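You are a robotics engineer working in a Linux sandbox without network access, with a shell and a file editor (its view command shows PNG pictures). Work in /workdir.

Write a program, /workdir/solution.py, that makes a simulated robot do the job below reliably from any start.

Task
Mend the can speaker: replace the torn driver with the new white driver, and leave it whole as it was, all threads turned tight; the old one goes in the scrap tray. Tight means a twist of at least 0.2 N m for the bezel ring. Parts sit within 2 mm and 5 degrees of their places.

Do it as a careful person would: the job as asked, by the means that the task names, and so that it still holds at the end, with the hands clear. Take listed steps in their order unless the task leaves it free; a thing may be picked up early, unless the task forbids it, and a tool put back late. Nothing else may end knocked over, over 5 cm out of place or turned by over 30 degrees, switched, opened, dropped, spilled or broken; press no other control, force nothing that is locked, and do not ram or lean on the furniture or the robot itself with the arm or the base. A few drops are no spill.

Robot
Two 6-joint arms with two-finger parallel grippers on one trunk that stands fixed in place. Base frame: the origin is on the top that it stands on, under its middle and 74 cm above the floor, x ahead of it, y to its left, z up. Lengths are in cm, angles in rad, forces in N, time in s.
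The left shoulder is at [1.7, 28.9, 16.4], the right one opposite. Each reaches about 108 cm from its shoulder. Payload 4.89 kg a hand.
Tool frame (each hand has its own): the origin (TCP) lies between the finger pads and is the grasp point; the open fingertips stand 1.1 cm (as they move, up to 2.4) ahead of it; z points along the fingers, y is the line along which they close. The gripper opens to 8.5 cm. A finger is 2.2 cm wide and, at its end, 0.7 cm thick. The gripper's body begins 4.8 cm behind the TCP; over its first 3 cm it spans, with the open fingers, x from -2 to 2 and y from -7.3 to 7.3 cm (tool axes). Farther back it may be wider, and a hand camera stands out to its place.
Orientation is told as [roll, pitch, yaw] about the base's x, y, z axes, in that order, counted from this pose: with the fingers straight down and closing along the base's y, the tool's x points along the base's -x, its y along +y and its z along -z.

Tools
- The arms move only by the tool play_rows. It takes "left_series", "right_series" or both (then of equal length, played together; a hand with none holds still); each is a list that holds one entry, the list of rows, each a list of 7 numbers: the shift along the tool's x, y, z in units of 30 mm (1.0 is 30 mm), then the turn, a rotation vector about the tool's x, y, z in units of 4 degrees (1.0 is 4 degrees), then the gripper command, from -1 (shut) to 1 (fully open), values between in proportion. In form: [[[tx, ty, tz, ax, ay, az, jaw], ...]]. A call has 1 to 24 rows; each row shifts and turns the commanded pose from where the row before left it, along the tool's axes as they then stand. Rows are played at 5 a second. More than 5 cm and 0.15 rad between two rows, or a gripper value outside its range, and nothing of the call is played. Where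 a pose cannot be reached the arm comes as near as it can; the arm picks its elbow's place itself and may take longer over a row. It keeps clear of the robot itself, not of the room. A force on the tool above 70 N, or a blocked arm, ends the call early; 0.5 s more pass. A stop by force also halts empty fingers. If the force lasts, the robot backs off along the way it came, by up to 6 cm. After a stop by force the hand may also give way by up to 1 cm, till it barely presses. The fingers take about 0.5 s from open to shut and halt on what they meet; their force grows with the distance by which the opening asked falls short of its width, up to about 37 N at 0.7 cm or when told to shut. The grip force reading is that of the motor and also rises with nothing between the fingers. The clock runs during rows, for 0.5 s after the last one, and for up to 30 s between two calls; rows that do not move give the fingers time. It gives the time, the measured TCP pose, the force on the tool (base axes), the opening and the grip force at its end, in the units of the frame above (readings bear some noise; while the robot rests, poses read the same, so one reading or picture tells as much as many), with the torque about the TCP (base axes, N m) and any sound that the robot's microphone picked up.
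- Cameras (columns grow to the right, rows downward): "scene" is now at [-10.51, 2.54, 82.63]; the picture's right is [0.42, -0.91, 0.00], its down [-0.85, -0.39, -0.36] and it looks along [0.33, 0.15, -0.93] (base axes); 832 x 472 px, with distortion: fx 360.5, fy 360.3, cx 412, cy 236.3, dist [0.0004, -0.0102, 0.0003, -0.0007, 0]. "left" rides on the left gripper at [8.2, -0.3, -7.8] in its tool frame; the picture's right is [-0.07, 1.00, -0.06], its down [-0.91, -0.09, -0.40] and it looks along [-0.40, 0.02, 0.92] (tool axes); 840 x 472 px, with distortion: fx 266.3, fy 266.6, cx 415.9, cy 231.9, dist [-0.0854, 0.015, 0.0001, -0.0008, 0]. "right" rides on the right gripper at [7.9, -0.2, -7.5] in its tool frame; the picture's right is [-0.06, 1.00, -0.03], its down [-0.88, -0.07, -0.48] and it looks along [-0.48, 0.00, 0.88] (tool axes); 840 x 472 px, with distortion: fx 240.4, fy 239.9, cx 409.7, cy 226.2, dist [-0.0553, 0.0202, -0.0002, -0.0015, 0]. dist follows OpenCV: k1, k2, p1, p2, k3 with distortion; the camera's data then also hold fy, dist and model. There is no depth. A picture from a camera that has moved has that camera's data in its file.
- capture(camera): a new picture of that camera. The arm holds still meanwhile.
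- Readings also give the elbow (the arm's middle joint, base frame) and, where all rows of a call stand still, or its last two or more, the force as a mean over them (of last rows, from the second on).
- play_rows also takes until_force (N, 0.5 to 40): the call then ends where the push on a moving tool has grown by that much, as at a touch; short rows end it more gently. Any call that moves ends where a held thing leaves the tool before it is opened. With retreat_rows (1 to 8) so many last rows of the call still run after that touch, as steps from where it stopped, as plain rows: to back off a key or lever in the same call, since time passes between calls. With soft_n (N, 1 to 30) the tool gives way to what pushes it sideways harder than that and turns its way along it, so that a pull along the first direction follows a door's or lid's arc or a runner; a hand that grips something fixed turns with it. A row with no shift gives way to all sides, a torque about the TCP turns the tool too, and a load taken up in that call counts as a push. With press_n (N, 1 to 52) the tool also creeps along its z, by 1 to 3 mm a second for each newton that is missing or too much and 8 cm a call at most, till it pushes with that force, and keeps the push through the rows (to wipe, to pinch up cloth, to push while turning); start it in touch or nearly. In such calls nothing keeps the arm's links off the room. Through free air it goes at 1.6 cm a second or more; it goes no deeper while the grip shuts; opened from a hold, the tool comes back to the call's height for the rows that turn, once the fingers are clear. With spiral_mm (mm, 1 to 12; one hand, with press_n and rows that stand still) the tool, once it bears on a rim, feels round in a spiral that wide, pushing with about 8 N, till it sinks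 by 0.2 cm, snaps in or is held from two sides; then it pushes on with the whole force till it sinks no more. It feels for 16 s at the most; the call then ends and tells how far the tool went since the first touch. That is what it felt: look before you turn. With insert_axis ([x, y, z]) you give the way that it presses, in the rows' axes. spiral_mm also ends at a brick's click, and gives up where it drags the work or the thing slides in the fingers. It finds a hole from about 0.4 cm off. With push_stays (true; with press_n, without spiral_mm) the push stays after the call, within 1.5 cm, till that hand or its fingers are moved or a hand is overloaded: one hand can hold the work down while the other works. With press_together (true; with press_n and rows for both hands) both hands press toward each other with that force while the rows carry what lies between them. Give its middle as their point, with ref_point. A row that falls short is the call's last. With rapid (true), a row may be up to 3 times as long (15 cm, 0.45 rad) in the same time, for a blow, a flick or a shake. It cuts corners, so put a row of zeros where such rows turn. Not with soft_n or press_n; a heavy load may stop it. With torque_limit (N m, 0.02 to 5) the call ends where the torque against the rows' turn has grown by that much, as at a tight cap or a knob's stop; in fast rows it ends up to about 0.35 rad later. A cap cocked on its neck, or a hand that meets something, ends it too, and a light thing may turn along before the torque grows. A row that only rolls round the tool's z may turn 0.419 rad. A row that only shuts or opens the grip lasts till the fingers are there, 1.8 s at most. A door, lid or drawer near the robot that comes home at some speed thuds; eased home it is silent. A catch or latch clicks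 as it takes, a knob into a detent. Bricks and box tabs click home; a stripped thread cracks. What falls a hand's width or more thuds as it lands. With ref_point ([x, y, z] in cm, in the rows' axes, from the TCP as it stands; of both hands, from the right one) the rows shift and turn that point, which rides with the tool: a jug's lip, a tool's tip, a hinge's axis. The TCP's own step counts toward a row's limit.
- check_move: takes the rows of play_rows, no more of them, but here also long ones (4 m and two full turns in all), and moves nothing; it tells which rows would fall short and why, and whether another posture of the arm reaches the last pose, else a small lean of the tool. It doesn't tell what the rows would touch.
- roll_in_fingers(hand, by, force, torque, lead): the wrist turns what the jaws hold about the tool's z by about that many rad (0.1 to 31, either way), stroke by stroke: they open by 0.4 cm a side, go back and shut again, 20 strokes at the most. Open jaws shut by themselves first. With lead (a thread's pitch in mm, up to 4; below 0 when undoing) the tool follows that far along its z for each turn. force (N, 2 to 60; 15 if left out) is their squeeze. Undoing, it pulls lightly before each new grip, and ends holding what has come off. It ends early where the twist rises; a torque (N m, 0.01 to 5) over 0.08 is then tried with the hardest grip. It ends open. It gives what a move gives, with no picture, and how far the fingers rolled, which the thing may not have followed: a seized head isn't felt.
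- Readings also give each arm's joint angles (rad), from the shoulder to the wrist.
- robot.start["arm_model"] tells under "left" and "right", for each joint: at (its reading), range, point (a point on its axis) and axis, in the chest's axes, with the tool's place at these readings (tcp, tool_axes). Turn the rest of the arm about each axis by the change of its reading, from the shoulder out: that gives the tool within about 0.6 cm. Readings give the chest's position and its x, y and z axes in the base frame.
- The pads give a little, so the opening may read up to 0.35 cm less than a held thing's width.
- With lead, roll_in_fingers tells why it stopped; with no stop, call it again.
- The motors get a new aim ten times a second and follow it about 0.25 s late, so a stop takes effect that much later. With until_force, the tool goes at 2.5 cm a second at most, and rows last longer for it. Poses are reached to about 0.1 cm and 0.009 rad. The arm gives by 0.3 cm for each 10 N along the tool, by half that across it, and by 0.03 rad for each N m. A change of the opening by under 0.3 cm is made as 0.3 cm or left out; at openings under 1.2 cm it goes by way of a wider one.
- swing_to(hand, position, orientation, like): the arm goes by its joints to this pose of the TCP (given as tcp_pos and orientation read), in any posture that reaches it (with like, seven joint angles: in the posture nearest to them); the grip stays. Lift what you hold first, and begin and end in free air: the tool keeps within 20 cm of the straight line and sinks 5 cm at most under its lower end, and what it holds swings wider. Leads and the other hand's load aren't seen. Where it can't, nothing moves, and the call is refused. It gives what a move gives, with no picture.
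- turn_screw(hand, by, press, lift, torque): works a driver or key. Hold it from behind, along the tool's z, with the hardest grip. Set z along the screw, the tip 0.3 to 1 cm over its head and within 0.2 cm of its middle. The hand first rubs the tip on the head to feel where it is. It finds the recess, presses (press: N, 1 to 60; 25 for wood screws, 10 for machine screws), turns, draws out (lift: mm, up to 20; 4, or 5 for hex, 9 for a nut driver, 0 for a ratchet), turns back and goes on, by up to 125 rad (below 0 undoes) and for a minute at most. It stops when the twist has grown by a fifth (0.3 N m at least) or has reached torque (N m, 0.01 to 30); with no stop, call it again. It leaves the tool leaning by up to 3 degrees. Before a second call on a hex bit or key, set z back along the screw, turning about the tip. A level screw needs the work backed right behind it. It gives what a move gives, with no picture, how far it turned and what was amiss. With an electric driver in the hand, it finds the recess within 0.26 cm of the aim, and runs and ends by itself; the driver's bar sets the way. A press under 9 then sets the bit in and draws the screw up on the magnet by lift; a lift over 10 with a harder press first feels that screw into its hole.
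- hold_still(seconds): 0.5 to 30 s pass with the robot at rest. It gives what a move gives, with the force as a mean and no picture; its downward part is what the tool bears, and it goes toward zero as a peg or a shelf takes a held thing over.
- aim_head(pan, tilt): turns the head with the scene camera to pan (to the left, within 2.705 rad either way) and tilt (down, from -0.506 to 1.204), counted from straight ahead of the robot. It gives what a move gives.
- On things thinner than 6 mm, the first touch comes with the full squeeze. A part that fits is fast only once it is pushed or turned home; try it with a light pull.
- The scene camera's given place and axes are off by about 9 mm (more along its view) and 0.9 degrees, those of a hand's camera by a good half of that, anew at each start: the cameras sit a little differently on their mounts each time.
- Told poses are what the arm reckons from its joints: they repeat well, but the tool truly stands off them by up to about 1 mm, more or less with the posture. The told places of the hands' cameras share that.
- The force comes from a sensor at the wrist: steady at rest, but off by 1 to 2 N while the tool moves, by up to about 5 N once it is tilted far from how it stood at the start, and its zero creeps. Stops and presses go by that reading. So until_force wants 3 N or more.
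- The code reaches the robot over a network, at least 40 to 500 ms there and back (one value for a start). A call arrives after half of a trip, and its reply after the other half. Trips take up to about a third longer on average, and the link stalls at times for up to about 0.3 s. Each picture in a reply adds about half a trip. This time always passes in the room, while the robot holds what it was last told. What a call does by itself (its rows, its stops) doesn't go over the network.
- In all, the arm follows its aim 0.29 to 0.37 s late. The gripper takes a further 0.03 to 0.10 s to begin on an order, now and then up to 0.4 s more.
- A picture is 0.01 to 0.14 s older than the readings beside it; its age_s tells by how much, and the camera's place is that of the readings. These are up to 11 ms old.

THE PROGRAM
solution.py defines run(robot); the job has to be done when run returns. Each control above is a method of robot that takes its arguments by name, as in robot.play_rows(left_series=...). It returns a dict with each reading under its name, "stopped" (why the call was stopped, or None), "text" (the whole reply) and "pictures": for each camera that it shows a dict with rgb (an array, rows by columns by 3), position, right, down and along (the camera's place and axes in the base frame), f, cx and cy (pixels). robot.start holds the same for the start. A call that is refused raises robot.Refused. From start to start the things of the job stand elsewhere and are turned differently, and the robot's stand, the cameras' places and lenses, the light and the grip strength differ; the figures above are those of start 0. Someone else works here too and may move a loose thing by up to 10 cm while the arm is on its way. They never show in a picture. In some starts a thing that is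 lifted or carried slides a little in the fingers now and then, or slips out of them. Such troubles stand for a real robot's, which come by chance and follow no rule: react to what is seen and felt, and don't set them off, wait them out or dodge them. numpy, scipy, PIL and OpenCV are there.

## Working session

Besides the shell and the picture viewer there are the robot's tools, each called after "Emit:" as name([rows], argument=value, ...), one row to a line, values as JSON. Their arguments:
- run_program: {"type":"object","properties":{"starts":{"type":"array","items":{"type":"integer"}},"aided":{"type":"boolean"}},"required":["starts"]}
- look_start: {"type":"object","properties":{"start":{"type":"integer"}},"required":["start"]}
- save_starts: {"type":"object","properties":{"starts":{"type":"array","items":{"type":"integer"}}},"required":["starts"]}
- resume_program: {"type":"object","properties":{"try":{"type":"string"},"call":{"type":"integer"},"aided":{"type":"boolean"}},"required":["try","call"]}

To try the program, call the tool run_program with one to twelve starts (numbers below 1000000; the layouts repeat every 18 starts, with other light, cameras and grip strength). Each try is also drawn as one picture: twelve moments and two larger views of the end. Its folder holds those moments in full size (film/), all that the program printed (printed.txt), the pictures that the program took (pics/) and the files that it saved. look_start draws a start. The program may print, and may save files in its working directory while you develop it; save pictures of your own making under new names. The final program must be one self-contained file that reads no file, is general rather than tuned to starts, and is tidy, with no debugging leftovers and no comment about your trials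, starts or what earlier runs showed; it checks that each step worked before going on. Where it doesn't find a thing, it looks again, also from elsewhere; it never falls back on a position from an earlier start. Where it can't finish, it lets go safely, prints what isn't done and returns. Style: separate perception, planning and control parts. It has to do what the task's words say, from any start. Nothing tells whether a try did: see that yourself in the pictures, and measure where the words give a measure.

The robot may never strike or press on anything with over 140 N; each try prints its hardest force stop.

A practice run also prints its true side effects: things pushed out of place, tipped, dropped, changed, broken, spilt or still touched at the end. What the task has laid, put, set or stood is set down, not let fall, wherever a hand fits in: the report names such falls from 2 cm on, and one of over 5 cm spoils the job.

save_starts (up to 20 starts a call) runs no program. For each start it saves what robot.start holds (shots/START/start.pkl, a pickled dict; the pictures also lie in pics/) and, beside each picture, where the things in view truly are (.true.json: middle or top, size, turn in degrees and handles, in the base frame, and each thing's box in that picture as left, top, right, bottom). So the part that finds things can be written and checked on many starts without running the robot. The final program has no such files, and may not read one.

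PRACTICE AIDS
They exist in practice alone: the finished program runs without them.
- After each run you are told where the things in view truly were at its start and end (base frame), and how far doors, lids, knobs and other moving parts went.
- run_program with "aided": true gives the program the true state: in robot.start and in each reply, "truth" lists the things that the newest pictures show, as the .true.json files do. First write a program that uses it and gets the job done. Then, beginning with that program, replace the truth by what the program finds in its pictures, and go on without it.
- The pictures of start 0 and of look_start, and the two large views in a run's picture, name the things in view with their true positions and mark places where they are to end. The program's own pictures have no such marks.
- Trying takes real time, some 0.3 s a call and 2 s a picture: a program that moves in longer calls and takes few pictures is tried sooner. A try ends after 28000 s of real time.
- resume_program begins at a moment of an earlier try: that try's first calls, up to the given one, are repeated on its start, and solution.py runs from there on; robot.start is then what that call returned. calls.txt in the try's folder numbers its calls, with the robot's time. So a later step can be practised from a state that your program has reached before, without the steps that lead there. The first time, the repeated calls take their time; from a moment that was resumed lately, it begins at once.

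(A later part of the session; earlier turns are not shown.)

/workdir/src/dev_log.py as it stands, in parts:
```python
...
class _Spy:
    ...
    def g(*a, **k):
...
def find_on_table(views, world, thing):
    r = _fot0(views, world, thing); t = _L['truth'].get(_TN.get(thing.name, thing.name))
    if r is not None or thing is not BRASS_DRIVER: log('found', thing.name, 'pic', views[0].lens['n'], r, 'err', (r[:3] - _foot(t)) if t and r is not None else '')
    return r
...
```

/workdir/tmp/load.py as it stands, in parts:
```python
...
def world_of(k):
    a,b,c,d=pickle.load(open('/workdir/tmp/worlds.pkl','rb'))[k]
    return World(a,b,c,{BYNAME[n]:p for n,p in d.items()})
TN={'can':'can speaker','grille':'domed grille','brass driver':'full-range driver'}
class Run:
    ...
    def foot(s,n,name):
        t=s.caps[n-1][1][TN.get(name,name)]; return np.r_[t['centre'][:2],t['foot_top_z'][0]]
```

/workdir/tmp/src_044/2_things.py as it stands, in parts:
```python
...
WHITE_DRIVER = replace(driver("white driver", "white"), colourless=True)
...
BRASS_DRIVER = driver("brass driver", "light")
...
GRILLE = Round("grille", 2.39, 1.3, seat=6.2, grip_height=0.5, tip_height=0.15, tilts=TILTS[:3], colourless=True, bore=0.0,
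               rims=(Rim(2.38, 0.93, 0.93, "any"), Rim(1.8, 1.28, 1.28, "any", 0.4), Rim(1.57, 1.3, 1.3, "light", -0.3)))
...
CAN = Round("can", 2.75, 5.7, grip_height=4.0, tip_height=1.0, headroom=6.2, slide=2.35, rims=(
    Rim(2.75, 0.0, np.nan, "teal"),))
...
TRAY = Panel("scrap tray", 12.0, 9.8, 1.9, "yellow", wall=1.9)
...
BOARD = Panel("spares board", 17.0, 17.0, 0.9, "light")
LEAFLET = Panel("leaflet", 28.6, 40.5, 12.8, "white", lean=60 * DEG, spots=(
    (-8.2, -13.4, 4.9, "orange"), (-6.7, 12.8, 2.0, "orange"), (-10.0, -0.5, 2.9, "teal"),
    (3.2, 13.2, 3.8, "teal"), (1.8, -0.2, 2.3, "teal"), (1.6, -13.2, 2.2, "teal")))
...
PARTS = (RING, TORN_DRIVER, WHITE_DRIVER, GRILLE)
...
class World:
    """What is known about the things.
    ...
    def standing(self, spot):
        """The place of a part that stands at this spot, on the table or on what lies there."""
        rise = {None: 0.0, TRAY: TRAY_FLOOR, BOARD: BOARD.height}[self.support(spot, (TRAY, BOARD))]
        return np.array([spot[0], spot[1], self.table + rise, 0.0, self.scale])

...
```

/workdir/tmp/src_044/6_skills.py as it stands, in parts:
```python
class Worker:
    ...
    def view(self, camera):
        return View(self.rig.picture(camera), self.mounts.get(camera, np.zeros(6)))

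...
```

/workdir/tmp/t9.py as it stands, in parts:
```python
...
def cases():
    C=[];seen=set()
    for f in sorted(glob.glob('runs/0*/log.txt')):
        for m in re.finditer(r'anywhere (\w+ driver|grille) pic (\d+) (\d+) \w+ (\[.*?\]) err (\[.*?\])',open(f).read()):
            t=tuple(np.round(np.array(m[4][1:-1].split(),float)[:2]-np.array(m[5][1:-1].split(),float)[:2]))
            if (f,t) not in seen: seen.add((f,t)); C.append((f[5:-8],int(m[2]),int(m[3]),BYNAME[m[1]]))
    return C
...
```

Emit:
run_program(starts=[184,185,186,187,188,189,190,191,192,193,194,195], aided=true)

```text
start 184: the program ran to its end; ended at 780 s after 367 calls; force stops 0; side effects: none; picture: runs/045_start184/film.png
truly, at the start (base frame, cm): can speaker middle [10.4, 9.7, 2.4], turned 50.0 degrees; white driver middle [13.6, -22.5, 1.7], turned -104.0 degrees; domed grille middle [10.4, 9.7, 6.4], turned 50.0 degrees; bezel ring middle [10.4, 9.7, 5.8], turned 98.0 degrees; scrap top [3.9, 21.9, -0.1], turned 42.0 degrees
truly, at the end (base frame, cm): can speaker middle [18.9, 10.0, 2.4], turned 51.0 degrees; white driver middle [20.4, 26.1, 1.2], turned -13.0 degrees; domed grille middle [19.0, 18.0, 0.2], turned 51.0 degrees; bezel ring middle [21.0, 2.0, 0.7], turned 97.0 degrees; torn driver middle [3.8, 21.9, 1.2], turned -104.0 degrees; scrap top [3.9, 21.9, -0.1], turned 42.0 degrees; spares board middle [10.2, -19.0, -0.1], turned 83.0 degrees; full-range driver middle [22.1, -40.0, 0.8], turned 115.0 degrees; scrap tray middle [3.9, 21.9, 0.4], turned 42.0 degrees
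Trouble: the right hand was held up (practice drop)
Trouble: the left hand was held up (practice drop)
Trouble: the white driver is nowhere to be seen
Trouble: the white driver is nowhere to be seen
Trouble: the white driver is nowhere to be seen
Traceback (most recent call last):
  File "solution.py", line 1940, in run
    try: _run(_Spy(robot))
         ~~~~^^^^^^^^^^^^^
  File "solution.py", line 1844, in run
    Repair(robot).carry_out()
    ~~~~~~~~~~~~~~~~~~~~~~~^^
  File "solution.py", line 1830, in carry_out
    step()
    ~~~~^^
  File "solution.py", line 1968, in _rec1
    if len(_seen) > 2 and len(set(_seen[-3:])) == 1 and 'practice' not in str(f): raise RuntimeError('stuck')
                                                                                  ^^^^^^^^^^^^^^^^^^^^^^^^^^^
RuntimeError: stuck

start 185: the program ran to its end; ended at 533 s after 238 calls; force stops 0; side effects: cs torn was dropped, not set down; picture: runs/045_start185/film.png
truly, at the start (base frame, cm): can speaker middle [13.1, 2.5, 3.2], turned 61.0 degrees; white driver middle [16.7, -10.3, 1.4], turned 156.0 degrees; domed grille middle [13.1, 2.5, 7.7], turned 61.0 degrees; bezel ring middle [13.1, 2.5, 7.0], turned 61.0 degrees; scrap top [7.2, 22.5, 0.3], turned 118.0 degrees
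truly, at the end (base frame, cm): 
Trouble: the right hand was held up (practice drop)
Trouble: the torn driver is nowhere to be seen
Trouble: the torn driver is nowhere to be seen
Trouble: the torn driver is nowhere to be seen
Traceback (most recent call last):
  File "solution.py", line 1940, in run
    try: _run(_Spy(robot))
         ~~~~^^^^^^^^^^^^^
  File "solution.py", line 1844, in run
    Repair(robot).carry_out()
    ~~~~~~~~~~~~~~~~~~~~~~~^^
  File "solution.py", line 1830, in carry_out
    step()
    ~~~~^^
  File "solution.py", line 1968, in _rec1
    if len(_seen) > 2 and len(set(_seen[-3:])) == 1 and 'practice' not in str(f): raise RuntimeError('stuck')
                                                                                  ^^^^^^^^^^^^^^^^^^^^^^^^^^^
RuntimeError: stuck

start 186: the program ran to its end; ended at 1028 s after 494 calls; force stops 0; side effects: cs driver on the floor; picture: runs/045_start186/film.png
truly, at the start (base frame, cm): can speaker middle [10.3, 5.4, 2.3], turned 35.0 degrees; white driver middle [3.5, -18.9, 1.5], turned -48.0 degrees; domed grille middle [10.3, 5.4, 6.3], turned 35.0 degrees; bezel ring middle [10.3, 5.4, 5.7], turned 35.0 degrees; scrap top [14.5, 19.3, -0.2], turned 79.0 degrees
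truly, at the end (base frame, cm): can speaker middle [19.0, 4.1, 2.3], turned 35.0 degrees; white driver middle [149.9, -15.4, -72.9], turned -66.0 degrees; domed grille middle [18.9, -5.3, 0.1], turned 53.0 degrees; bezel ring middle [25.0, 12.0, 0.6], turned 72.0 degrees; torn driver middle [14.8, 23.1, 1.1], turned -54.0 degrees; scrap top [14.5, 19.6, -0.2], turned 79.0 degrees; scrap tray middle [14.5, 19.6, 0.3], turned 79.0 degrees; spares board middle [12.2, -17.5, -0.2], turned 88.0 degrees
Trouble: the right hand was held up (practice drop)
Trouble: the left hand was held up (practice drop)
Trouble: the left hand was held up (practice drop)
Trouble: the white driver is nowhere to be seen
Trouble: the white driver is nowhere to be seen
Trouble: the grille is not between the left hand's fingers
Trouble: the white driver is nowhere to be seen
Trouble: the white driver is nowhere to be seen
Trouble: the white driver is nowhere to be seen
Traceback (most recent call last):
  File "solution.py", line 1940, in run
    try: _run(_Spy(robot))
         ~~~~^^^^^^^^^^^^^
  File "solution.py", line 1844, in run
    Repair(robot).carry_out()
    ~~~~~~~~~~~~~~~~~~~~~~~^^
  File "solution.py", line 1830, in carry_out
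    step()
    ~~~~^^
  File "solution.py", line 1968, in _rec1
    if len(_seen) > 2 and len(set(_seen[-3:])) == 1 and 'practice' not in str(f): raise RuntimeError('stuck')
                                                                                  ^^^^^^^^^^^^^^^^^^^^^^^^^^^
RuntimeError: stuck

start 187: the program ran to its end; ended at 490 s after 263 calls; force stops 0; side effects: none; picture: runs/045_start187/film.png
truly, at the start (base frame, cm): can speaker middle [21.1, 5.4, 2.3], turned -62.0 degrees; white driver middle [13.2, 22.9, 1.5], turned -119.0 degrees; domed grille middle [21.1, 5.4, 6.7], turned -62.0 degrees; bezel ring middle [21.1, 5.4, 6.0], turned -62.0 degrees; scrap top [14.5, -9.6, -0.4], turned -129.0 degrees; leaflet middle [42.4, 14.1, 12.2], turned -105.0 degrees; spares board middle [17.6, 26.1, -0.3], turned -82.0 degrees
truly, at the end (base frame, cm): can speaker middle [21.2, 5.4, 2.3], turned -61.0 degrees; white driver middle [23.6, 11.3, 1.1], turned 103.0 degrees; domed grille middle [13.9, 11.9, 0.0], turned -63.0 degrees; bezel ring middle [27.5, 15.1, 0.6], turned -91.0 degrees; torn driver middle [14.3, -10.0, 1.5], turned -56.0 degrees; scrap top [14.3, -9.9, -0.4], turned -128.0 degrees; leaflet middle [42.4, 14.1, 12.2], turned -105.0 degrees; spares board middle [17.6, 26.1, -0.3], turned -82.0 degrees; scrap tray middle [14.3, -9.9, 0.2], turned -128.0 degrees
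Trouble: the left hand was held up (practice drop)
Trouble: the right hand was held up (practice drop)
Trouble: there is no room to move the white driver
Trouble: there is no room to move the white driver
Trouble: there is no room to move the white driver
Traceback (most recent call last):
  File "solution.py", line 1940, in run
    try: _run(_Spy(robot))
         ~~~~^^^^^^^^^^^^^
  File "solution.py", line 1844, in run
    Repair(robot).carry_out()
    ~~~~~~~~~~~~~~~~~~~~~~~^^
  File "solution.py", line 1830, in carry_out
    step()
    ~~~~^^
  File "solution.py", line 1968, in _rec1
    if len(_seen) > 2 and len(set(_seen[-3:])) == 1 and 'practice' not in str(f): raise RuntimeError('stuck')
                                                                                  ^^^^^^^^^^^^^^^^^^^^^^^^^^^
RuntimeError: stuck

start 188: the program ran to its end; ended at 1464 s after 746 calls; force stops 0; side effects: none; picture: runs/045_start188/film.png
truly, at the start (base frame, cm): can speaker middle [9.5, 8.7, 2.4], turned -100.0 degrees; white driver middle [14.4, -2.5, 0.9], turned 32.0 degrees; domed grille middle [9.5, 8.7, 6.4], turned -100.0 degrees; bezel ring middle [9.5, 8.7, 5.8], turned -34.0 degrees; scrap top [12.2, -17.4, 0.0], turned -78.0 degrees; leaflet middle [40.1, 5.6, 12.5], turned -98.0 degrees
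truly, at the end (base frame, cm): can speaker middle [9.4, 8.6, 2.4], turned -101.0 degrees; domed grille middle [9.4, 8.6, 6.4], turned -110.0 degrees; bezel ring middle [9.4, 8.6, 5.8], turned -46.0 degrees; torn driver middle [12.6, -17.0, 1.2], turned -30.0 degrees; scrap top [12.2, -17.4, 0.0], turned -78.0 degrees; leaflet middle [40.1, 5.6, 12.5], turned -98.0 degrees; spares board middle [18.3, 21.3, 0.0], turned -57.0 degrees; scrap tray middle [12.2, -17.4, 0.5], turned -78.0 degrees
Trouble: the left hand was held up (practice drop)
Trouble: the left hand was held up (practice drop)
Trouble: the left hand was held up (practice drop)
Trouble: the left hand was held up (practice drop)
Trouble: the left hand was held up (practice drop)
The speaker is mended.

start 189: the program ran to its end; ended at 1213 s after 656 calls; force stops 0; side effects: cs grille is still touched; picture: runs/045_start189/film.png
truly, at the start (base frame, cm): can speaker middle [9.7, -7.3, 2.1], turned -137.0 degrees; white driver middle [15.0, -2.8, 0.6], turned -172.0 degrees; domed grille middle [9.7, -7.3, 6.0], turned -137.0 degrees; bezel ring middle [9.7, -7.3, 5.4], turned -137.0 degrees; scrap top [10.3, -21.7, -0.3], turned -81.0 degrees; leaflet middle [37.1, 4.8, 12.6], turned -95.0 degrees
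truly, at the end (base frame, cm): can speaker middle [12.9, -8.1, 2.1], turned -148.0 degrees; white driver middle [12.9, -8.1, 4.4], turned -163.0 degrees; domed grille middle [12.6, -8.4, 9.2], turned -96.0 degrees; bezel ring middle [24.2, 15.7, 0.5], turned 2.0 degrees; torn driver middle [12.7, -22.1, 1.4], turned -100.0 degrees; scrap top [10.3, -21.7, -0.3], turned -82.0 degrees; scrap tray middle [10.3, -21.7, 0.3], turned -82.0 degrees; leaflet middle [37.1, 4.8, 12.6], turned -95.0 degrees; spares board middle [13.1, 23.2, -0.2], turned -66.0 degrees
Trouble: the left hand was held up (practice drop)
Trouble: the left hand was held up (practice drop)
Trouble: the left hand was held up (practice drop)
Trouble: the left hand was held up (practice drop)
Trouble: the grille does not go into its seat
Trouble: the grille does not go into its seat
Trouble: the grille does not go into its seat
Traceback (most recent call last):
  File "solution.py", line 1940, in run
    try: _run(_Spy(robot))
         ~~~~^^^^^^^^^^^^^
  File "solution.py", line 1844, in run
    Repair(robot).carry_out()
    ~~~~~~~~~~~~~~~~~~~~~~~^^
  File "solution.py", line 1830, in carry_out
    step()
    ~~~~^^
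  File "solution.py", line 1968, in _rec1
    if len(_seen) > 2 and len(set(_seen[-3:])) == 1 and 'practice' not in str(f): raise RuntimeError('stuck')
                                                                                  ^^^^^^^^^^^^^^^^^^^^^^^^^^^
RuntimeError: stuck

start 190: the program did not end by itself; ended at 410 s after 206 calls; force stops 0; side effects: none; picture: runs/045_start190/film.png
truly, at the start (base frame, cm): can speaker middle [19.1, 3.4, 2.4], turned 121.0 degrees; white driver middle [17.8, -11.3, 0.8], turned 12.0 degrees; domed grille middle [19.1, 3.4, 6.4], turned 121.0 degrees; bezel ring middle [19.1, 3.4, 5.8], turned 121.0 degrees; scrap top [9.0, 17.3, -0.1], turned 116.0 degrees
truly, at the end (base frame, cm): can speaker middle [19.2, 3.5, 2.4], turned 121.0 degrees; white driver middle [17.8, -11.3, 0.8], turned 12.0 degrees; domed grille middle [23.0, -4.1, 0.2], turned 121.0 degrees; bezel ring middle [22.5, 13.8, 0.7], turned 166.0 degrees; torn driver middle [18.3, 22.4, 1.2], turned 129.0 degrees; scrap top [9.0, 17.3, -0.1], turned 116.0 degrees; spares board middle [11.3, -23.1, 0.0], turned 69.0 degrees; scrap tray middle [9.0, 17.3, 0.5], turned 116.0 degrees
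Trouble: the right hand was held up (practice drop)
Trouble: the torn driver is nowhere to be seen

start 191: the program ran to its end; ended at 1927 s after 821 calls; force stops 0; side effects: none; picture: runs/045_start191/film.png
truly, at the start (base frame, cm): can speaker middle [17.0, -12.8, 2.9], turned -110.0 degrees; white driver middle [13.1, -0.7, 1.1], turned 0.0 degrees; domed grille middle [17.0, -12.8, 7.4], turned -110.0 degrees; bezel ring middle [17.0, -12.8, 6.9], turned 44.0 degrees; scrap top [10.1, -28.1, 0.1], turned -90.0 degrees; leaflet middle [39.0, -12.1, 12.7], turned -99.0 degrees
truly, at the end (base frame, cm): can speaker middle [17.1, -12.8, 2.9], turned -117.0 degrees; domed grille middle [17.1, -12.8, 7.4], turned -104.0 degrees; bezel ring middle [17.1, -12.8, 6.8], turned 116.0 degrees; torn driver middle [10.2, -27.0, 1.5], turned -31.0 degrees; scrap top [10.2, -28.1, 0.1], turned -90.0 degrees; leaflet middle [39.0, -12.1, 12.7], turned -99.0 degrees; spares board middle [18.0, 19.8, 0.1], turned -81.0 degrees; scrap tray middle [10.2, -28.1, 0.6], turned -90.0 degrees
Trouble: the left hand was held up (practice drop)
Trouble: the left hand was held up (practice drop)
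Trouble: the left hand was held up (practice drop)
Trouble: the right hand was held up (practice drop)
Trouble: the right hand was held up (practice drop)
The speaker is mended.

start 192: the program ran to its end; ended at 609 s after 309 calls; force stops 0; side effects: none; picture: runs/045_start192/film.png
truly, at the start (base frame, cm): can speaker middle [13.9, 3.3, 2.1], turned -15.0 degrees; white driver middle [13.9, 15.5, 1.5], turned 144.0 degrees; domed grille middle [13.9, 3.3, 6.1], turned -15.0 degrees; bezel ring middle [13.9, 3.3, 5.5], turned -15.0 degrees; scrap top [9.4, -17.8, -0.3], turned -97.0 degrees; leaflet middle [33.5, -1.3, 11.6], turned -89.0 degrees
truly, at the end (base frame, cm): can speaker middle [17.0, 2.1, 2.1], turned -25.0 degrees; white driver middle [27.1, 19.4, 1.0], turned -84.0 degrees; domed grille middle [19.0, 10.0, -0.1], turned -26.0 degrees; bezel ring middle [12.5, -5.2, 0.5], turned 114.0 degrees; torn driver middle [9.7, -17.8, 0.9], turned -27.0 degrees; scrap top [9.4, -17.8, -0.3], turned -97.0 degrees; leaflet middle [33.5, -1.3, 11.6], turned -89.0 degrees; scrap tray middle [9.4, -17.8, 0.2], turned -97.0 degrees; spares board middle [5.7, 20.5, -0.3], turned -87.0 degrees
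Trouble: the left hand was held up (practice drop)
Trouble: the right hand was held up (practice drop)
Trouble: the bezel ring is not where it was
Trouble: there is no room to move the white driver
Trouble: there is no room to move the white driver
Trouble: there is no room to move the white driver
Traceback (most recent call last):
  File "solution.py", line 1940, in run
    try: _run(_Spy(robot))
         ~~~~^^^^^^^^^^^^^
  File "solution.py", line 1844, in run
    Repair(robot).carry_out()
    ~~~~~~~~~~~~~~~~~~~~~~~^^
  File "solution.py", line 1830, in carry_out
    step()
    ~~~~^^
  File "solution.py", line 1968, in _rec1
    if len(_seen) > 2 and len(set(_seen[-3:])) == 1 and 'practice' not in str(f): raise RuntimeError('stuck')
                                                                                  ^^^^^^^^^^^^^^^^^^^^^^^^^^^
RuntimeError: stuck

start 193: the program ran to its end; ended at 1464 s after 790 calls; force stops 0; side effects: cs grille is still touched; picture: runs/045_start193/film.png
truly, at the start (base frame, cm): can speaker middle [2.9, 11.5, 3.0], turned 112.0 degrees; white driver middle [1.3, -20.4, 2.1], turned 155.0 degrees; domed grille middle [2.9, 11.5, 7.4], turned 112.0 degrees; bezel ring middle [2.9, 11.5, 6.8], turned -125.0 degrees; scrap top [13.5, 28.1, 0.2], turned 93.0 degrees
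truly, at the end (base frame, cm): can speaker middle [15.0, 8.0, 3.0], turned 112.0 degrees; white driver middle [15.0, 8.0, 5.6], turned 11.0 degrees; domed grille middle [14.8, 7.9, 10.7], turned -160.0 degrees; bezel ring middle [23.3, 4.1, 1.2], turned -113.0 degrees; torn driver middle [13.3, 25.5, 1.6], turned -17.0 degrees; scrap top [13.5, 28.1, 0.2], turned 93.0 degrees; scrap tray middle [13.5, 28.1, 0.8], turned 93.0 degrees; spares board middle [10.0, -17.1, 0.3], turned 83.0 degrees; leaflet middle [-15.7, 8.7, 12.2], turned 93.0 degrees
Trouble: the right hand was held up (practice drop)
Trouble: the left hand was held up (practice drop)
Trouble: the right hand was held up (practice drop)
Trouble: the right hand was held up (practice drop)
Trouble: the grille does not go into its seat
Trouble: the grille does not go into its seat
Trouble: the grille does not go into its seat
Traceback (most recent call last):
  File "solution.py", line 1940, in run
    try: _run(_Spy(robot))
         ~~~~^^^^^^^^^^^^^
  File "solution.py", line 1844, in run
    Repair(robot).carry_out()
    ~~~~~~~~~~~~~~~~~~~~~~~^^
  File "solution.py", line 1830, in carry_out
    step()
    ~~~~^^
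  File "solution.py", line 1968, in _rec1
    if len(_seen) > 2 and len(set(_seen[-3:])) == 1 and 'practice' not in str(f): raise RuntimeError('stuck')
                                                                                  ^^^^^^^^^^^^^^^^^^^^^^^^^^^
RuntimeError: stuck

start 194: the program ran to its end; ended at 959 s after 484 calls; force stops 0; side effects: none; picture: runs/045_start194/film.png
truly, at the start (base frame, cm): white driver middle [4.7, -25.7, 2.1], turned -9.0 degrees; domed grille middle [10.4, 1.4, 7.4], turned 98.0 degrees; bezel ring middle [10.4, 1.4, 6.8], turned 98.0 degrees; scrap top [6.6, 15.4, 0.2], turned 101.0 degrees
truly, at the end (base frame, cm): can speaker middle [17.0, 2.0, 3.0], turned 98.0 degrees; white driver middle [7.5, 12.0, 2.1], turned -16.0 degrees; domed grille middle [23.0, 8.0, 0.6], turned 98.0 degrees; bezel ring middle [27.5, 15.5, 1.2], turned 126.0 degrees; torn driver middle [6.1, 16.9, 2.1], turned -145.0 degrees; scrap top [6.6, 15.2, 0.2], turned 101.0 degrees; spares board middle [12.0, -25.6, 0.3], turned 98.0 degrees; scrap tray middle [6.6, 15.2, 0.8], turned 101.0 degrees
Trouble: the left hand was held up (practice drop)
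Trouble: the left hand was held up (practice drop)
Trouble: the left hand was held up (practice drop)
Trouble: there is no room to move the white driver
Trouble: there is no room to move the white driver
Trouble: there is no room to move the white driver
Traceback (most recent call last):
  File "solution.py", line 1940, in run
    try: _run(_Spy(robot))
         ~~~~^^^^^^^^^^^^^
  File "solution.py", line 1844, in run
    Repair(robot).carry_out()
    ~~~~~~~~~~~~~~~~~~~~~~~^^
  File "solution.py", line 1830, in carry_out
    step()
    ~~~~^^
  File "solution.py", line 1968, in _rec1
    if len(_seen) > 2 and len(set(_seen[-3:])) == 1 and 'practice' not in str(f): raise RuntimeError('stuck')
                                                                                  ^^^^^^^^^^^^^^^^^^^^^^^^^^^
RuntimeError: stuck

start 195: the program did not end by itself; ended at 436 s after 232 calls; force stops 0; side effects: none; picture: runs/045_start195/film.png
truly, at the start (base frame, cm): can speaker middle [8.6, -12.6, 2.1], turned -147.0 degrees; white driver middle [15.1, -0.5, 0.5], turned 114.0 degrees; domed grille middle [8.6, -12.6, 6.0], turned -147.0 degrees; bezel ring middle [8.6, -12.6, 5.5], turned 22.0 degrees; scrap top [14.3, -27.6, -0.4], turned -51.0 degrees; leaflet middle [36.4, -3.9, 11.8], turned -96.0 degrees
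truly, at the end (base frame, cm): can speaker middle [20.9, 10.0, 2.1], turned -147.0 degrees; white driver middle [14.0, -0.8, 0.5], turned 101.0 degrees; domed grille middle [21.0, -6.0, -0.1], turned -147.0 degrees; bezel ring middle [22.9, 22.1, 0.5], turned -51.0 degrees; torn driver middle [27.5, 9.1, 0.9], turned 61.0 degrees; scrap top [14.3, -27.6, -0.4], turned -51.0 degrees; leaflet middle [36.4, -3.9, 11.8], turned -96.0 degrees; scrap tray middle [14.3, -27.6, 0.2], turned -51.0 degrees; spares board middle [9.8, 21.8, -0.3], turned -69.0 degrees
Trouble: the left hand was held up (practice drop)
Trouble: the white driver is nowhere to be seen
```

```bash
cd /workdir; for s in 190 195; do ls runs/045_start$s; tail -3 runs/045_start$s/printed.txt | cut -c1-300; tail -3 runs/045_start$s/calls.txt | cut -c1-200; tail -3 runs/045_start$s/log.txt | cut -c1-200; done; for s in 184 185 186 187 188 189 190 191 192 193 194 195; do echo "== $s"; awk '/DROP/{p=1} /DROP|anywhere|FAIL/ || (p && /truth/){print} /anywhere/{p=0}' runs/045_start$s/log.txt | grep -v "practice drop" | sed 's/  */ /g' | cut -c1-125 | cut -d' ' -f4- | uniq | head -24; done
```

```text
calls.txt
film
film.png
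log.txt
pics
printed.txt
solution.py
Trouble: the right hand was held up (practice drop)
Trouble: the torn driver is nowhere to be seen
204 408.0 s play_rows
205 408.2 s capture
206 410.1 s play_rows
 406.4 #203   go(left [30.  16.  36.   0.   0.5]) -> None 
 408.0 #204   go(right [ 36. -12.  34.  -0.   0.]) -> None 
 410.1 #206   go(right [ 30.  -16.   36.   -0.    0.5]) -> None 
calls.txt
film
film.png
log.txt
pics
printed.txt
solution.py
Trouble: the left hand was held up (practice drop)
Trouble: the white driver is nowhere to be seen
230 433.9 s play_rows
231 433.9 s capture
232 435.5 s play_rows
 432.3 #229   go(left [30.  16.  36.   0.   0.5]) -> None 
 433.9 #230   go(right [ 36. -12.  34.  -0.   0.]) -> None 
 435.5 #232   go(right [ 30.  -16.   36.   -0.    0.5]) -> None 
== 184
DROP torn driver [ 5.27 20.84 10.56 -0.01 -0.01]
truth torn driver [7.7, 9.6, 0.8] yaw -89.0 tilt 180
anywhere torn driver pic 37 8 Round [ 7.68 9.74 -0.54 0. 1.01] err [-0.02 0.14 -0.04] 80s
anywhere torn driver pic 46 8 Round [ 3.16 22.73 -0.14 0. 1.01] err [-0.64 0.83 -0.04] 0s
DROP white driver [19.15 0.62 10.02 0. 0.05]
truth white driver [11.9, -8.0, 0.8] yaw -24.0 tilt 180
anywhere white driver pic 55 8 Round [11.86 -7.98 -0.54 0. 1.01] err [-0.04 0.02 -0.04] 93s
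FAIL survey() the white driver is nowhere to be seen
== 185
DROP torn driver [ 8.91 21.49 9.18 -0.86 0.01]
FAIL survey() the torn driver is nowhere to be seen
== 186
DROP torn driver [14.02 16.85 6.84 0.17 -0.04]
truth torn driver [14.8, 23.1, 1.1] yaw -54.0 tilt 180
truth scrap tray [14.5, 19.6, 0.3] yaw 79.0 tilt 0
anywhere torn driver pic 37 8 Round [14.78 23.17 -0.33 0. 1.02] err [-0.02 0.07 -0.13] 82s
DROP white driver [ 5.9 -15.79 12.67 0. 0.08]
truth white driver [-5.2, -23.8, 0.7] yaw -72.0 tilt 180
anywhere white driver pic 46 8 Round [ -5.2 -23.77 -0.73 0. 1.02] err [ 0. 0.03 -0.13] 64s
anywhere white driver pic 55 8 Round [26.84 4.09 -0.73 0. 1.02] err [ 0.04 0.09 -0.13] 57s
anywhere white driver pic 64 8 Lying [26.65 3.74 -0.73 2.89 1.02] err [-0.75 0.14 0.97] 89s
anywhere white driver pic 72 8 Round [27.24 3.94 -0.73 0. 1.02] err [ 0.04 -0.06 -0.13] 96s
DROP white driver [21.07 2.95 13.47 -0.62 -0.06]
truth white driver [149.9, -15.4, -72.9] yaw -66.0 tilt 63
truth domed grille [18.9, -5.3, 0.1] yaw 53.0 tilt 0
FAIL survey() the white driver is nowhere to be seen
anywhere white driver pic 97 8 Round [19.01 -4.98 -0.73 0. 1.02] err [-130.89 10.42 75.57] 107s
anywhere grille pic 97 8 Round [19.13 3.91 4.71 0. 1.02] err [0.23 9.21 5.31] 3s
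FAIL shut_on(left grille) the grille is not between the left hand's fingers
FAIL survey() the white driver is nowhere to be seen
survey() the white driver is nowhere to be seen
== 187
DROP torn driver [16.89 -4.44 10.99 0. 0.01]
truth torn driver [18.3, -2.0, 1.1] yaw -56.0 tilt 63
truth scrap tray [14.3, -9.9, 0.2] yaw -128.0 tilt 0
anywhere torn driver pic 36 8 Lying [18.93 -1.57 -0.83 0.83 1.09] err [0.63 0.43 1.47] 15s
anywhere torn driver pic 44 8 Round [14.23 -9.82 -0.43 0. 1.09] err [-0.07 0.18 1.47] 0s
DROP white driver [23.82 5.18 11.64 -0. 0.11]
truth white driver [23.6, 11.3, 1.1] yaw 103.0 tilt 63
truth domed grille [13.9, 11.9, 0.0] yaw -63.0 tilt 0
truth bezel ring [27.5, 15.1, 0.6] yaw -91.0 tilt 0
anywhere bezel ring pic 53 8 Round [27.79 15.41 -0.83 0. 1.09] err [ 0.29 0.31 -0.03] 1s
anywhere white driver pic 53 8 Lying [24.34 10.87 -0.83 -0.93 1.09] err [ 0.74 -0.43 1.27] 20s
FAIL planned(white driver [] [[13. 4. -0.83 0. 1.09] [21. 22. 0.07 0. 1.09] [23. 22. 0.07 0. 1.09]]) there is no 
== 188
DROP torn driver [ 12.16 -14.92 6.92 -0. -0.11]
truth bezel ring [23.6, -3.6, 0.8] yaw 47.0 tilt 0
truth torn driver [20.7, -7.0, 1.1] yaw -28.0 tilt 12
anywhere torn driver pic 37 8 Round [20.6 -7.02 -0.44 0. 1. ] err [-0.1 -0.02 0.26] 69s
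DROP white driver [23.31 5.08 12.3 0.51 0.15]
truth white driver [-1.0, 10.9, 0.9] yaw 124.0 tilt 180
anywhere white driver pic 49 8 Round [-0.8 11. -0.44 0. 1. ] err [ 0.2 0.1 -0.04] 410s
anywhere white driver pic 58 8 Lying [ 22.46 -15.57 -0.44 2.75 1. ] err [-0.74 0.43 0.86] 72s
anywhere white driver pic 66 8 Round [15.09 -1.94 -0.44 0. 1. ] err [-0.01 0.06 -0.04] 76s
DROP white driver [20.54 2.84 12.33 0.52 0.13]
truth white driver [10.6, -3.9, 0.9] yaw -124.0 tilt 180
anywhere white driver pic 75 8 Round [10.84 -3.88 -0.44 0. 1. ] err [ 0.24 0.02 -0.04] 96s
anywhere white driver pic 84 8 Lying [ 21.07 -12.53 -0.44 -2.48 1. ] err [-0.63 -0.33 1.26] 76s
anywhere white driver pic 92 8 Round [ 21.44 -12.46 -0.44 0. 1. ] err [ 0.04 0.04 -0.04] 34s
grille [22.22 11.69 9.4 0. 0.03]
domed grille [19.1, 17.9, 1.1] yaw -110.0 tilt 0
grille pic 106 8 Round [19.28 17.89 0.46 0. 1. ] err [ 0.18 -0.01 -0.04] 6s
bezel ring [23.44 -0.71 13.03 -0.53 0.06]
bezel ring [23.1, -1.3, 0.8] yaw 53.0 tilt 0
bezel ring pic 120 8 Round [23.24 -1.27 -0.44 0. 1. ] err [ 0.14 0.03 -0.04] 1s
== 189
DROP torn driver [ 10.05 -21.91 10.71 -0. -0.03]
truth torn driver [12.7, -22.1, 1.4] yaw -100.0 tilt 63
anywhere torn driver pic 37 8 Round [ 12.15 -22.51 -0.29 0. 0.97] err [-0.55 -0.41 1.11] 0s
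DROP white driver [21.07 3.3 12.69 0.52 -0. ]
truth white driver [21.5, 6.5, 0.6] yaw -160.0 tilt 0
truth bezel ring [23.1, 12.7, 0.5] yaw -14.0 tilt 0
anywhere bezel ring pic 46 8 Round [23.12 12.77 -0.69 0. 0.97] err [0.02 0.07 0.01] 4s
anywhere white driver pic 46 8 Round [21.24 6.41 -0.69 0. 0.97] err [-0.26 -0.09 0.01] 76s
DROP white driver [20.11 4.29 12.88 1.05 0.02]
truth white driver [20.7, 7.3, 1.0] yaw -145.0 tilt 63
truth bezel ring [24.2, 15.7, 0.5] yaw 2.0 tilt 0
anywhere bezel ring pic 55 8 Round [24.22 15.67 -0.69 0. 0.97] err [ 0.02 -0.03 0.01] 4s
anywhere white driver pic 55 8 Lying [19.81 7.51 -0.69 2.75 0.97] err [-0.89 0.21 1.51] 93s
anywhere white driver pic 64 8 Lying [20.79 -0.19 -0.69 2.75 0.97] err [-1.01 0.21 1.51] 85s
anywhere white driver pic 74 8 Round [19.27 0.27 -0.69 0. 0.97] err [-0.03 -0.03 0.01] 98s
DROP grille [15.3 -7.88 13.06 -0. -0.04]
truth domed grille [17.9, -6.1, 0.0] yaw -94.0 tilt 180
anywhere grille pic 88 8 Round [17.82 -6.31 -0.69 0. 0.97] err [-0.08 -0.21 0.01] 11s
FAIL seat(Carry(left t0 0>0 [12.88 -8.06 5.32])) the grille does not go into its seat
seat(Carry(left t0 0>0 [12.9 -8.07 5.32])) the grille does not go into its seat
seat(Carry(left t0 0>0 [12.9 -8.09 5.32])) the grille does not go into its seat
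== 190
DROP torn driver [ 9.7 17.86 7.53 0. -0.12]
truth torn driver [18.3, 22.4, 1.2] yaw 129.0 tilt 63
FAIL survey() the torn driver is nowhere to be seen
== 191
anywhere white driver pic 31 8 Round [19.8 -0.8 -0.21 0. 1.13] err [-0. 0. 0.09] 83s
DROP torn driver [ 9.63 -25.42 8.54 0.08 0.14]
truth torn driver [0.8, -25.2, 1.1] yaw -45.0 tilt 180
anywhere torn driver pic 43 8 Round [ 0.85 -25.08 -0.21 0. 1.13] err [0.05 0.12 0.09] 93s
anywhere torn driver pic 52 8 Round [ 9.8 -27.29 0.19 0. 1.13] err [-0.4 -0.29 0.09] 0s
DROP white driver [17.85 -5.78 13.53 0.36 -0.09]
anywhere white driver pic 61 8 Round [28.3 -2.9 -0.21 0. 1.13] err [ 8.5 -2.1 0.09] 442s
anywhere white driver pic 70 8 Lying [20.14 -2.91 -0.21 -2.34 1.13] err [-0.56 -0.61 1.49] 222s
anywhere white driver pic 78 8 Round [20.62 -1.58 -0.21 0. 1.13] err [0.12 0.12 0.09] 82s
DROP white driver [17.43 -7.32 14.12 0.26 -0.02]
truth white driver [18.0, -3.7, 1.6] yaw -168.0 tilt 63
truth bezel ring [24.9, -20.4, 1.1] yaw 27.0 tilt 0
anywhere bezel ring pic 87 8 Round [ 24.93 -20.34 -0.21 0. 1.13] err [0.03 0.06 0.09] 5s
anywhere white driver pic 87 8 Lying [17.51 -3. -0.21 2.2 1.13] err [-0.49 0.7 1.89] 74s
white driver pic 96 8 Lying [20.78 -3.96 -0.21 2.2 1.13] err [-0.72 0.74 1.89] 21s
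white driver pic 107 8 Round [21.57 0.34 -0.21 0. 1.13] err [0.17 0.14 0.09] 17s
grille [20.63 7.67 14.62 1.13 -0.08]
domed grille [21.2, 8.2, 0.4] yaw -105.0 tilt 0
grille pic 121 8 Round [21.18 8.12 -0.21 0. 1.13] err [-0.02 -0.08 0.09] 2s
bezel ring [21.76 -9.38 9.45 -0.05 0.1 ]
bezel ring [23.5, -15.1, 1.1] yaw 31.0 tilt 0
bezel ring pic 135 8 Round [ 23.6 -14.94 -0.21 0. 1.13] err [0.1 0.16 0.09] 1s
== 192
DROP torn driver [14.97 -3.44 10.55 0. 0.05]
anywhere torn driver pic 37 8 Round [17.21 2.02 3.15 -0.18 1. ] err [ 0.21 -0.08 -0.05] 78s
DROP white driver [19.54 2.11 12.34 0.09 0.01]
truth white driver [27.1, 19.4, 1.0] yaw -84.0 tilt 63
anywhere white driver pic 49 8 Lying [21.6 -5.3 -0.75 -3.03 1. ] err [ -5.5 -24.7 1.55] 412s
FAIL sight(bezel ring) the bezel ring is not where it was
anywhere bezel ring pic 58 8 Round [12.59 -5.14 -0.75 0. 1. ] err [ 0.09 0.06 -0.05] 4s
anywhere white driver pic 58 8 Lying [27.9 19.8 -0.75 0.71 1. ] err [0.8 0.4 1.55] 563s
FAIL planned(white driver [] [[19. 18. -0.75 0. 1. ] [11. 8. -0.75 0. 1. ] [19. 20. -0.75 0. 1. ]]) there is no r
== 193
DROP torn driver [14.24 17.34 12.06 -0.09 0.08]
truth torn driver [13.4, 14.8, 1.3] yaw -51.0 tilt 180
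anywhere torn driver pic 37 8 Round [13.29 14.57 -0.05 0. 1.11] err [-0.11 -0.23 0.05] 40s
anywhere torn driver pic 46 8 Round [12.97 26.09 0.35 0. 1.11] err [-0.33 0.59 0.15] 0s
DROP white driver [ 14.97 -16.02 9.91 -0.64 0.43]
truth white driver [3.7, -17.8, 2.1] yaw 70.0 tilt 180
anywhere torn driver pic 55 8 Round [12.96 26.07 0.35 0. 1.11] err [-0.34 0.57 0.15] 0s
anywhere white driver pic 55 8 Round [ 3.81 -17.78 0.85 0. 1.11] err [0.11 0.02 0.15] 78s
anywhere torn driver pic 64 8 Round [12.98 26.07 0.35 0. 1.11] err [-0.32 0.57 0.15] 0s
anywhere white driver pic 64 8 Lying [21.03 -2.99 -0.05 1.55 1.11] err [-0.07 0.51 1.55] 92s
anywhere torn driver pic 72 8 Round [12.99 26.07 0.35 0. 1.11] err [-0.31 0.57 0.15] 0s
anywhere white driver pic 72 8 Round [21.2 -3.9 -0.05 0. 1.11] err [ 0. -0.1 0.05] 78s
DROP white driver [17.23 7.82 14.97 0.79 -0.12]
truth white driver [13.5, -2.9, 1.7] yaw 15.0 tilt 63
truth bezel ring [23.3, 4.1, 1.2] yaw -113.0 tilt 0
anywhere torn driver pic 81 8 Round [12.98 26.07 0.35 0. 1.11] err [-0.32 0.57 0.15] 0s
anywhere white driver pic 81 8 Lying [13.17 -2.16 -0.05 1.89 1.11] err [-0.33 0.74 1.05] 90s
anywhere torn driver pic 89 8 Round [13. 26.09 0.35 0. 1.11] err [-0.3 0.59 0.15] 0s
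anywhere white driver pic 89 8 Lying [20.9 -4.28 -0.05 1.79 1.11] err [-0.2 0.62 1.05] 97s
anywhere torn driver pic 97 8 Round [12.98 26.06 0.35 0. 1.11] err [-0.32 0.56 0.15] 0s
anywhere white driver pic 97 8 Round [21.43 -3.83 -0.05 0. 1.11] err [ 0.03 -0.03 0.05] 218s
anywhere torn driver pic 108 8 Round [12.97 26.11 0.35 0. 1.11] err [-0.33 0.61 0.15] 0s
grille [18.35 9.32 14.25 -0.01 -0.02]
domed grille [19.9, 11.3, 0.6] yaw -160.0 tilt 180
== 194
DROP torn driver [18.2 7.21 17.82 -1.47 0.16]
truth bezel ring [27.5, 15.5, 1.2] yaw 126.0 tilt 0
truth torn driver [18.0, -3.0, 1.7] yaw -156.0 tilt 63
anywhere bezel ring pic 37 7 Round [27.39 15.54 -0.25 0. 1.11] err [-0.11 0.04 -0.05] 4s
anywhere torn driver pic 37 7 Lying [18.45 -3.91 -0.25 -1.1 1.11] err [ 0.45 -0.91 1.25] 66s
anywhere torn driver pic 45 7 Round [ 4.77 15.95 0.15 0. 1.11] err [-1.13 -0.25 1.25] 0s
DROP white driver [22.83 -4.14 13.79 -0.48 0.06]
anywhere torn driver pic 53 7 Round [ 4.78 15.93 0.15 0. 1.11] err [-1.12 -0.27 1.25] 0s
anywhere white driver pic 53 7 Round [12. -2.2 -0.25 0. 1.11] err [ 7.3 23.5 -0.95] 358s
anywhere torn driver pic 61 7 Round [ 4.76 15.94 0.15 0. 1.11] err [-1.14 -0.26 1.25] 0s
anywhere white driver pic 61 7 Round [22.87 -3.73 -0.25 0. 1.11] err [18.17 21.97 -0.95] 87s
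anywhere torn driver pic 69 7 Round [ 4.79 15.93 0.15 0. 1.11] err [-1.11 -0.27 1.25] 0s
anywhere white driver pic 69 7 Lying [20.45 -4.79 -0.25 2.38 1.11] err [-0.85 0.61 1.65] 73s
anywhere torn driver pic 76 7 Round [ 4.77 15.96 0.15 0. 1.11] err [-1.13 -0.24 1.25] 0s
anywhere white driver pic 76 7 Round [22.97 -5.86 -0.25 0. 1.11] err [-0.03 0.04 -0.05] 86s
DROP white driver [17.7 4.38 14.55 1.39 0.04]
truth white driver [7.5, 12.0, 2.1] yaw -16.0 tilt 63
truth torn driver [6.1, 16.9, 2.1] yaw -145.0 tilt 63
truth scrap tray [6.6, 15.2, 0.8] yaw 101.0 tilt 0
anywhere torn driver pic 84 7 Round [ 5.71 15.17 0.15 0. 1.11] err [-0.39 -1.73 1.15] 0s
anywhere white driver pic 84 7 Lying [ 7.91 12.84 0.15 1. 1.11] err [0.41 0.84 1.65] 68s
FAIL planned(white driver [] [[23. -4. -0.25 0. 1.11] [21. -6. -0.25 0. 1.11] [23. -6. -0.25 0. 1.11]]) there is 
anywhere torn driver pic 91 7 Round [ 5.72 15.13 0.15 0. 1.11] err [-0.38 -1.77 1.15] 0s
FAIL planned(white driver [] [[23. -4. -0.25 0. 1.11] [21. -6. -0.25 0. 1.11] [23. -6. -0.25 0. 1.11]]) there is 
== 195
DROP torn driver [17.86 -5.65 10.52 0.08 0.04]
truth white driver [14.0, -0.8, 0.5] yaw 101.0 tilt 0
truth torn driver [27.5, 9.1, 0.9] yaw 61.0 tilt 63
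anywhere torn driver pic 37 8 Round [14.2 -1. -0.67 0. 0.99] err [-13.3 -10.1 1.63] 343s
FAIL survey() the white driver is nowhere to be seen
```

```bash
cd /workdir && cat > tmp/mkcases.py <<'E'
__name__='x'; exec(open('tmp/t9.py').read())
C=[c for c in cases() if c[3] is not GRILLE]
C+=[('045_start184',64,8,WHITE_DRIVER)]
out=[]
for s,n,m,part in C[int(sys.argv[1])::2]:
    try:
        r=Run(s); t=r.foot(n+m-1,part.name); g=[x for x in r.looks if x['name']=='can' and x['n']<n][-1]['guess']; w=World(g[2],g[4],stack=[]); V=[r.view(n),r.view(n+1)]
        for th in (TRAY,BOARD): w.places[th]=find_on_table(V,w,th)
        w.places={a:b for a,b in w.places.items() if b is not None}
        W=world_of(int(s.split('start')[1])%18); L=W.places[LEAFLET].copy(); L[2]=w.table; w.places[LEAFLET]=L
        for th in (CAN,*PARTS,BRASS_DRIVER):
            if th is not part and TN.get(th.name,th.name) in r.caps[n+m-2][1]: w.places[th]=w.standing(r.foot(n+m-1,th.name))
        out.append((s,n,m,part.name,t,r.caps[n+m-2][1][part.name]['tilt'],w.table,w.scale,W.front_edge,{a.name:b for a,b in w.places.items()},r.fix,r.files[n-1:n-1+m]))
    except Exception as e: print(s,n,repr(e))
pickle.dump(out,open('tmp/cases%s.pkl'%sys.argv[1],'wb')); print(len(out))
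E
time (python3 tmp/mkcases.py 0 & python3 tmp/mkcases.py 1; wait); ls runs/045_start190/pics | grep png | tail -17 | tr '\n' ' '; ls runs/045_start195/pics | grep png | tail -17 | tr '\n' ' '; grep -h "mount\|found" runs/045_start19[05]/log.txt | sed 's/  */ /g' | cut -c1-200
```

```text
045_start195 37 FileNotFoundError(2, 'No such file or directory')
47
49
182_right.png 199_left.png 200_right.png 202_left.png 205_right.png 208_left.png 211_right.png 215_left.png 218_right.png 220_left.png 222_right.png 224_left.png 227_right.png 230_left.png 233_right.png 236_left.png 240_right.png 210_left.png 225_left.png 226_right.png 228_left.png 231_right.png 234_left.png 237_right.png 241_left.png 244_right.png 246_left.png 248_right.png 250_left.png 253_right.png 256_left.png 259_right.png 262_left.png 265_right.png  9.9 #10 found scrap tray pic 4 [ 9.32 17.25 0. -1.11 1. ] err [ 0.32 -0.05 0.5 ]
 9.9 #10 found spares board pic 4 [ 11.65 -23.48 0. 1.2 0.95] err [ 0.35 -0.38 0.5 ]
 9.9 #10 found can pic 4 [19.6 3.4 0. 0. 1.03] err [ 0.5 -0. 0.5]
 9.9 #10 found white driver pic 4 [ 18.2 -11.4 0. 0. 1.03] err [ 0.4 -0.1 0.5]
 9.9 #10 found brass driver pic 4 [ 27.8 -46.6 0. 0. 1.03] err 
 85.0 #40 mount (array([0.06, 0.33, 0.4 ]), array([-0.42, -0.43, 1.03])) (array([-0.12, 0.15, -0.15]), array([0.28, 0.11, 0.5 ])) [19.17 3.48 6.99] 1.013 {'name': 'bezel ring', 'centre': [19.1, 3.4, 5
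 85.0 #45 found scrap tray pic 21 [ 9.25 17.48 -0.61 -1.11 1. ] err [ 0.25 0.18 -0.11]
 85.0 #45 found spares board pic 21 [ 11.2 -22.8 -0.61 1.2 0.94] err [-0.1 0.3 -0.11]
 85.0 #45 found white driver pic 21 [ 18. -11.1 -0.61 0. 1.01] err [ 0.2 0.2 -0.11]
 85.0 #45 found brass driver pic 21 [ 27.4 -45.9 -0.61 0. 1.01] err [ 0. 0.5 -0.11]
 357.3 #186 found torn driver pic 36 None err 
 357.3 #186 found torn driver pic 36 None err 
 9.8 #10 found scrap tray pic 4 [ 13.9 -28.05 0. -0.86 1. ] err [-0.4 -0.45 0.7 ]
 9.8 #10 found spares board pic 4 [ 9.48 20.92 0. -1.2 1.03] err [-0.32 -0.88 0.7 ]
 9.8 #10 found can pic 4 [ 8.4 -13.1 0. 0. 1.03] err [-0.2 -0.5 0.7]
 9.8 #10 found white driver pic 4 [14.8 -1. 0. 0. 1.03] err [-0.3 -0.5 0.7]
 9.8 #10 found brass driver pic 4 [-4.7 30.3 0. 0. 1.03] err 
 73.5 #40 mount (array([-0.73, -0.17, 0.4 ]), array([0.12, 0.06, 0.47])) (array([-0.41, 0.37, -0.28]), array([0.39, 0.3 , 0.42])) [ 8.65 -12.65 6.75] 0.990 {'name': 'bezel ring', 'centre': [8.6, -12.6
 73.5 #45 found scrap tray pic 21 [ 14.5 -27.82 -0.67 -0.87 1.01] err [ 0.2 -0.22 0.03]
 73.5 #45 found spares board pic 21 [10. 21.38 -0.67 0.37 1.02] err [ 0.2 -0.43 0.03]
 73.5 #45 found white driver pic 21 [15.3 -0.7 -0.67 0. 0.99] err [ 0.2 -0.2 0.03]
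 73.5 #45 found brass driver pic 21 [-4.6 31.2 -0.67 0. 0.99] err [ 0.3 -0.9 0.03]
 276.0 #136 found white driver pic 30 [27.6 4.6 -0.67 0. 0.99] err [12.5 5.1 0.03]
 385.9 #212 found white driver pic 37 None err 
 385.9 #212 found white driver pic 37 None err 
real	1m16.302s
user	2m26.560s
sys	0m0.399s
```

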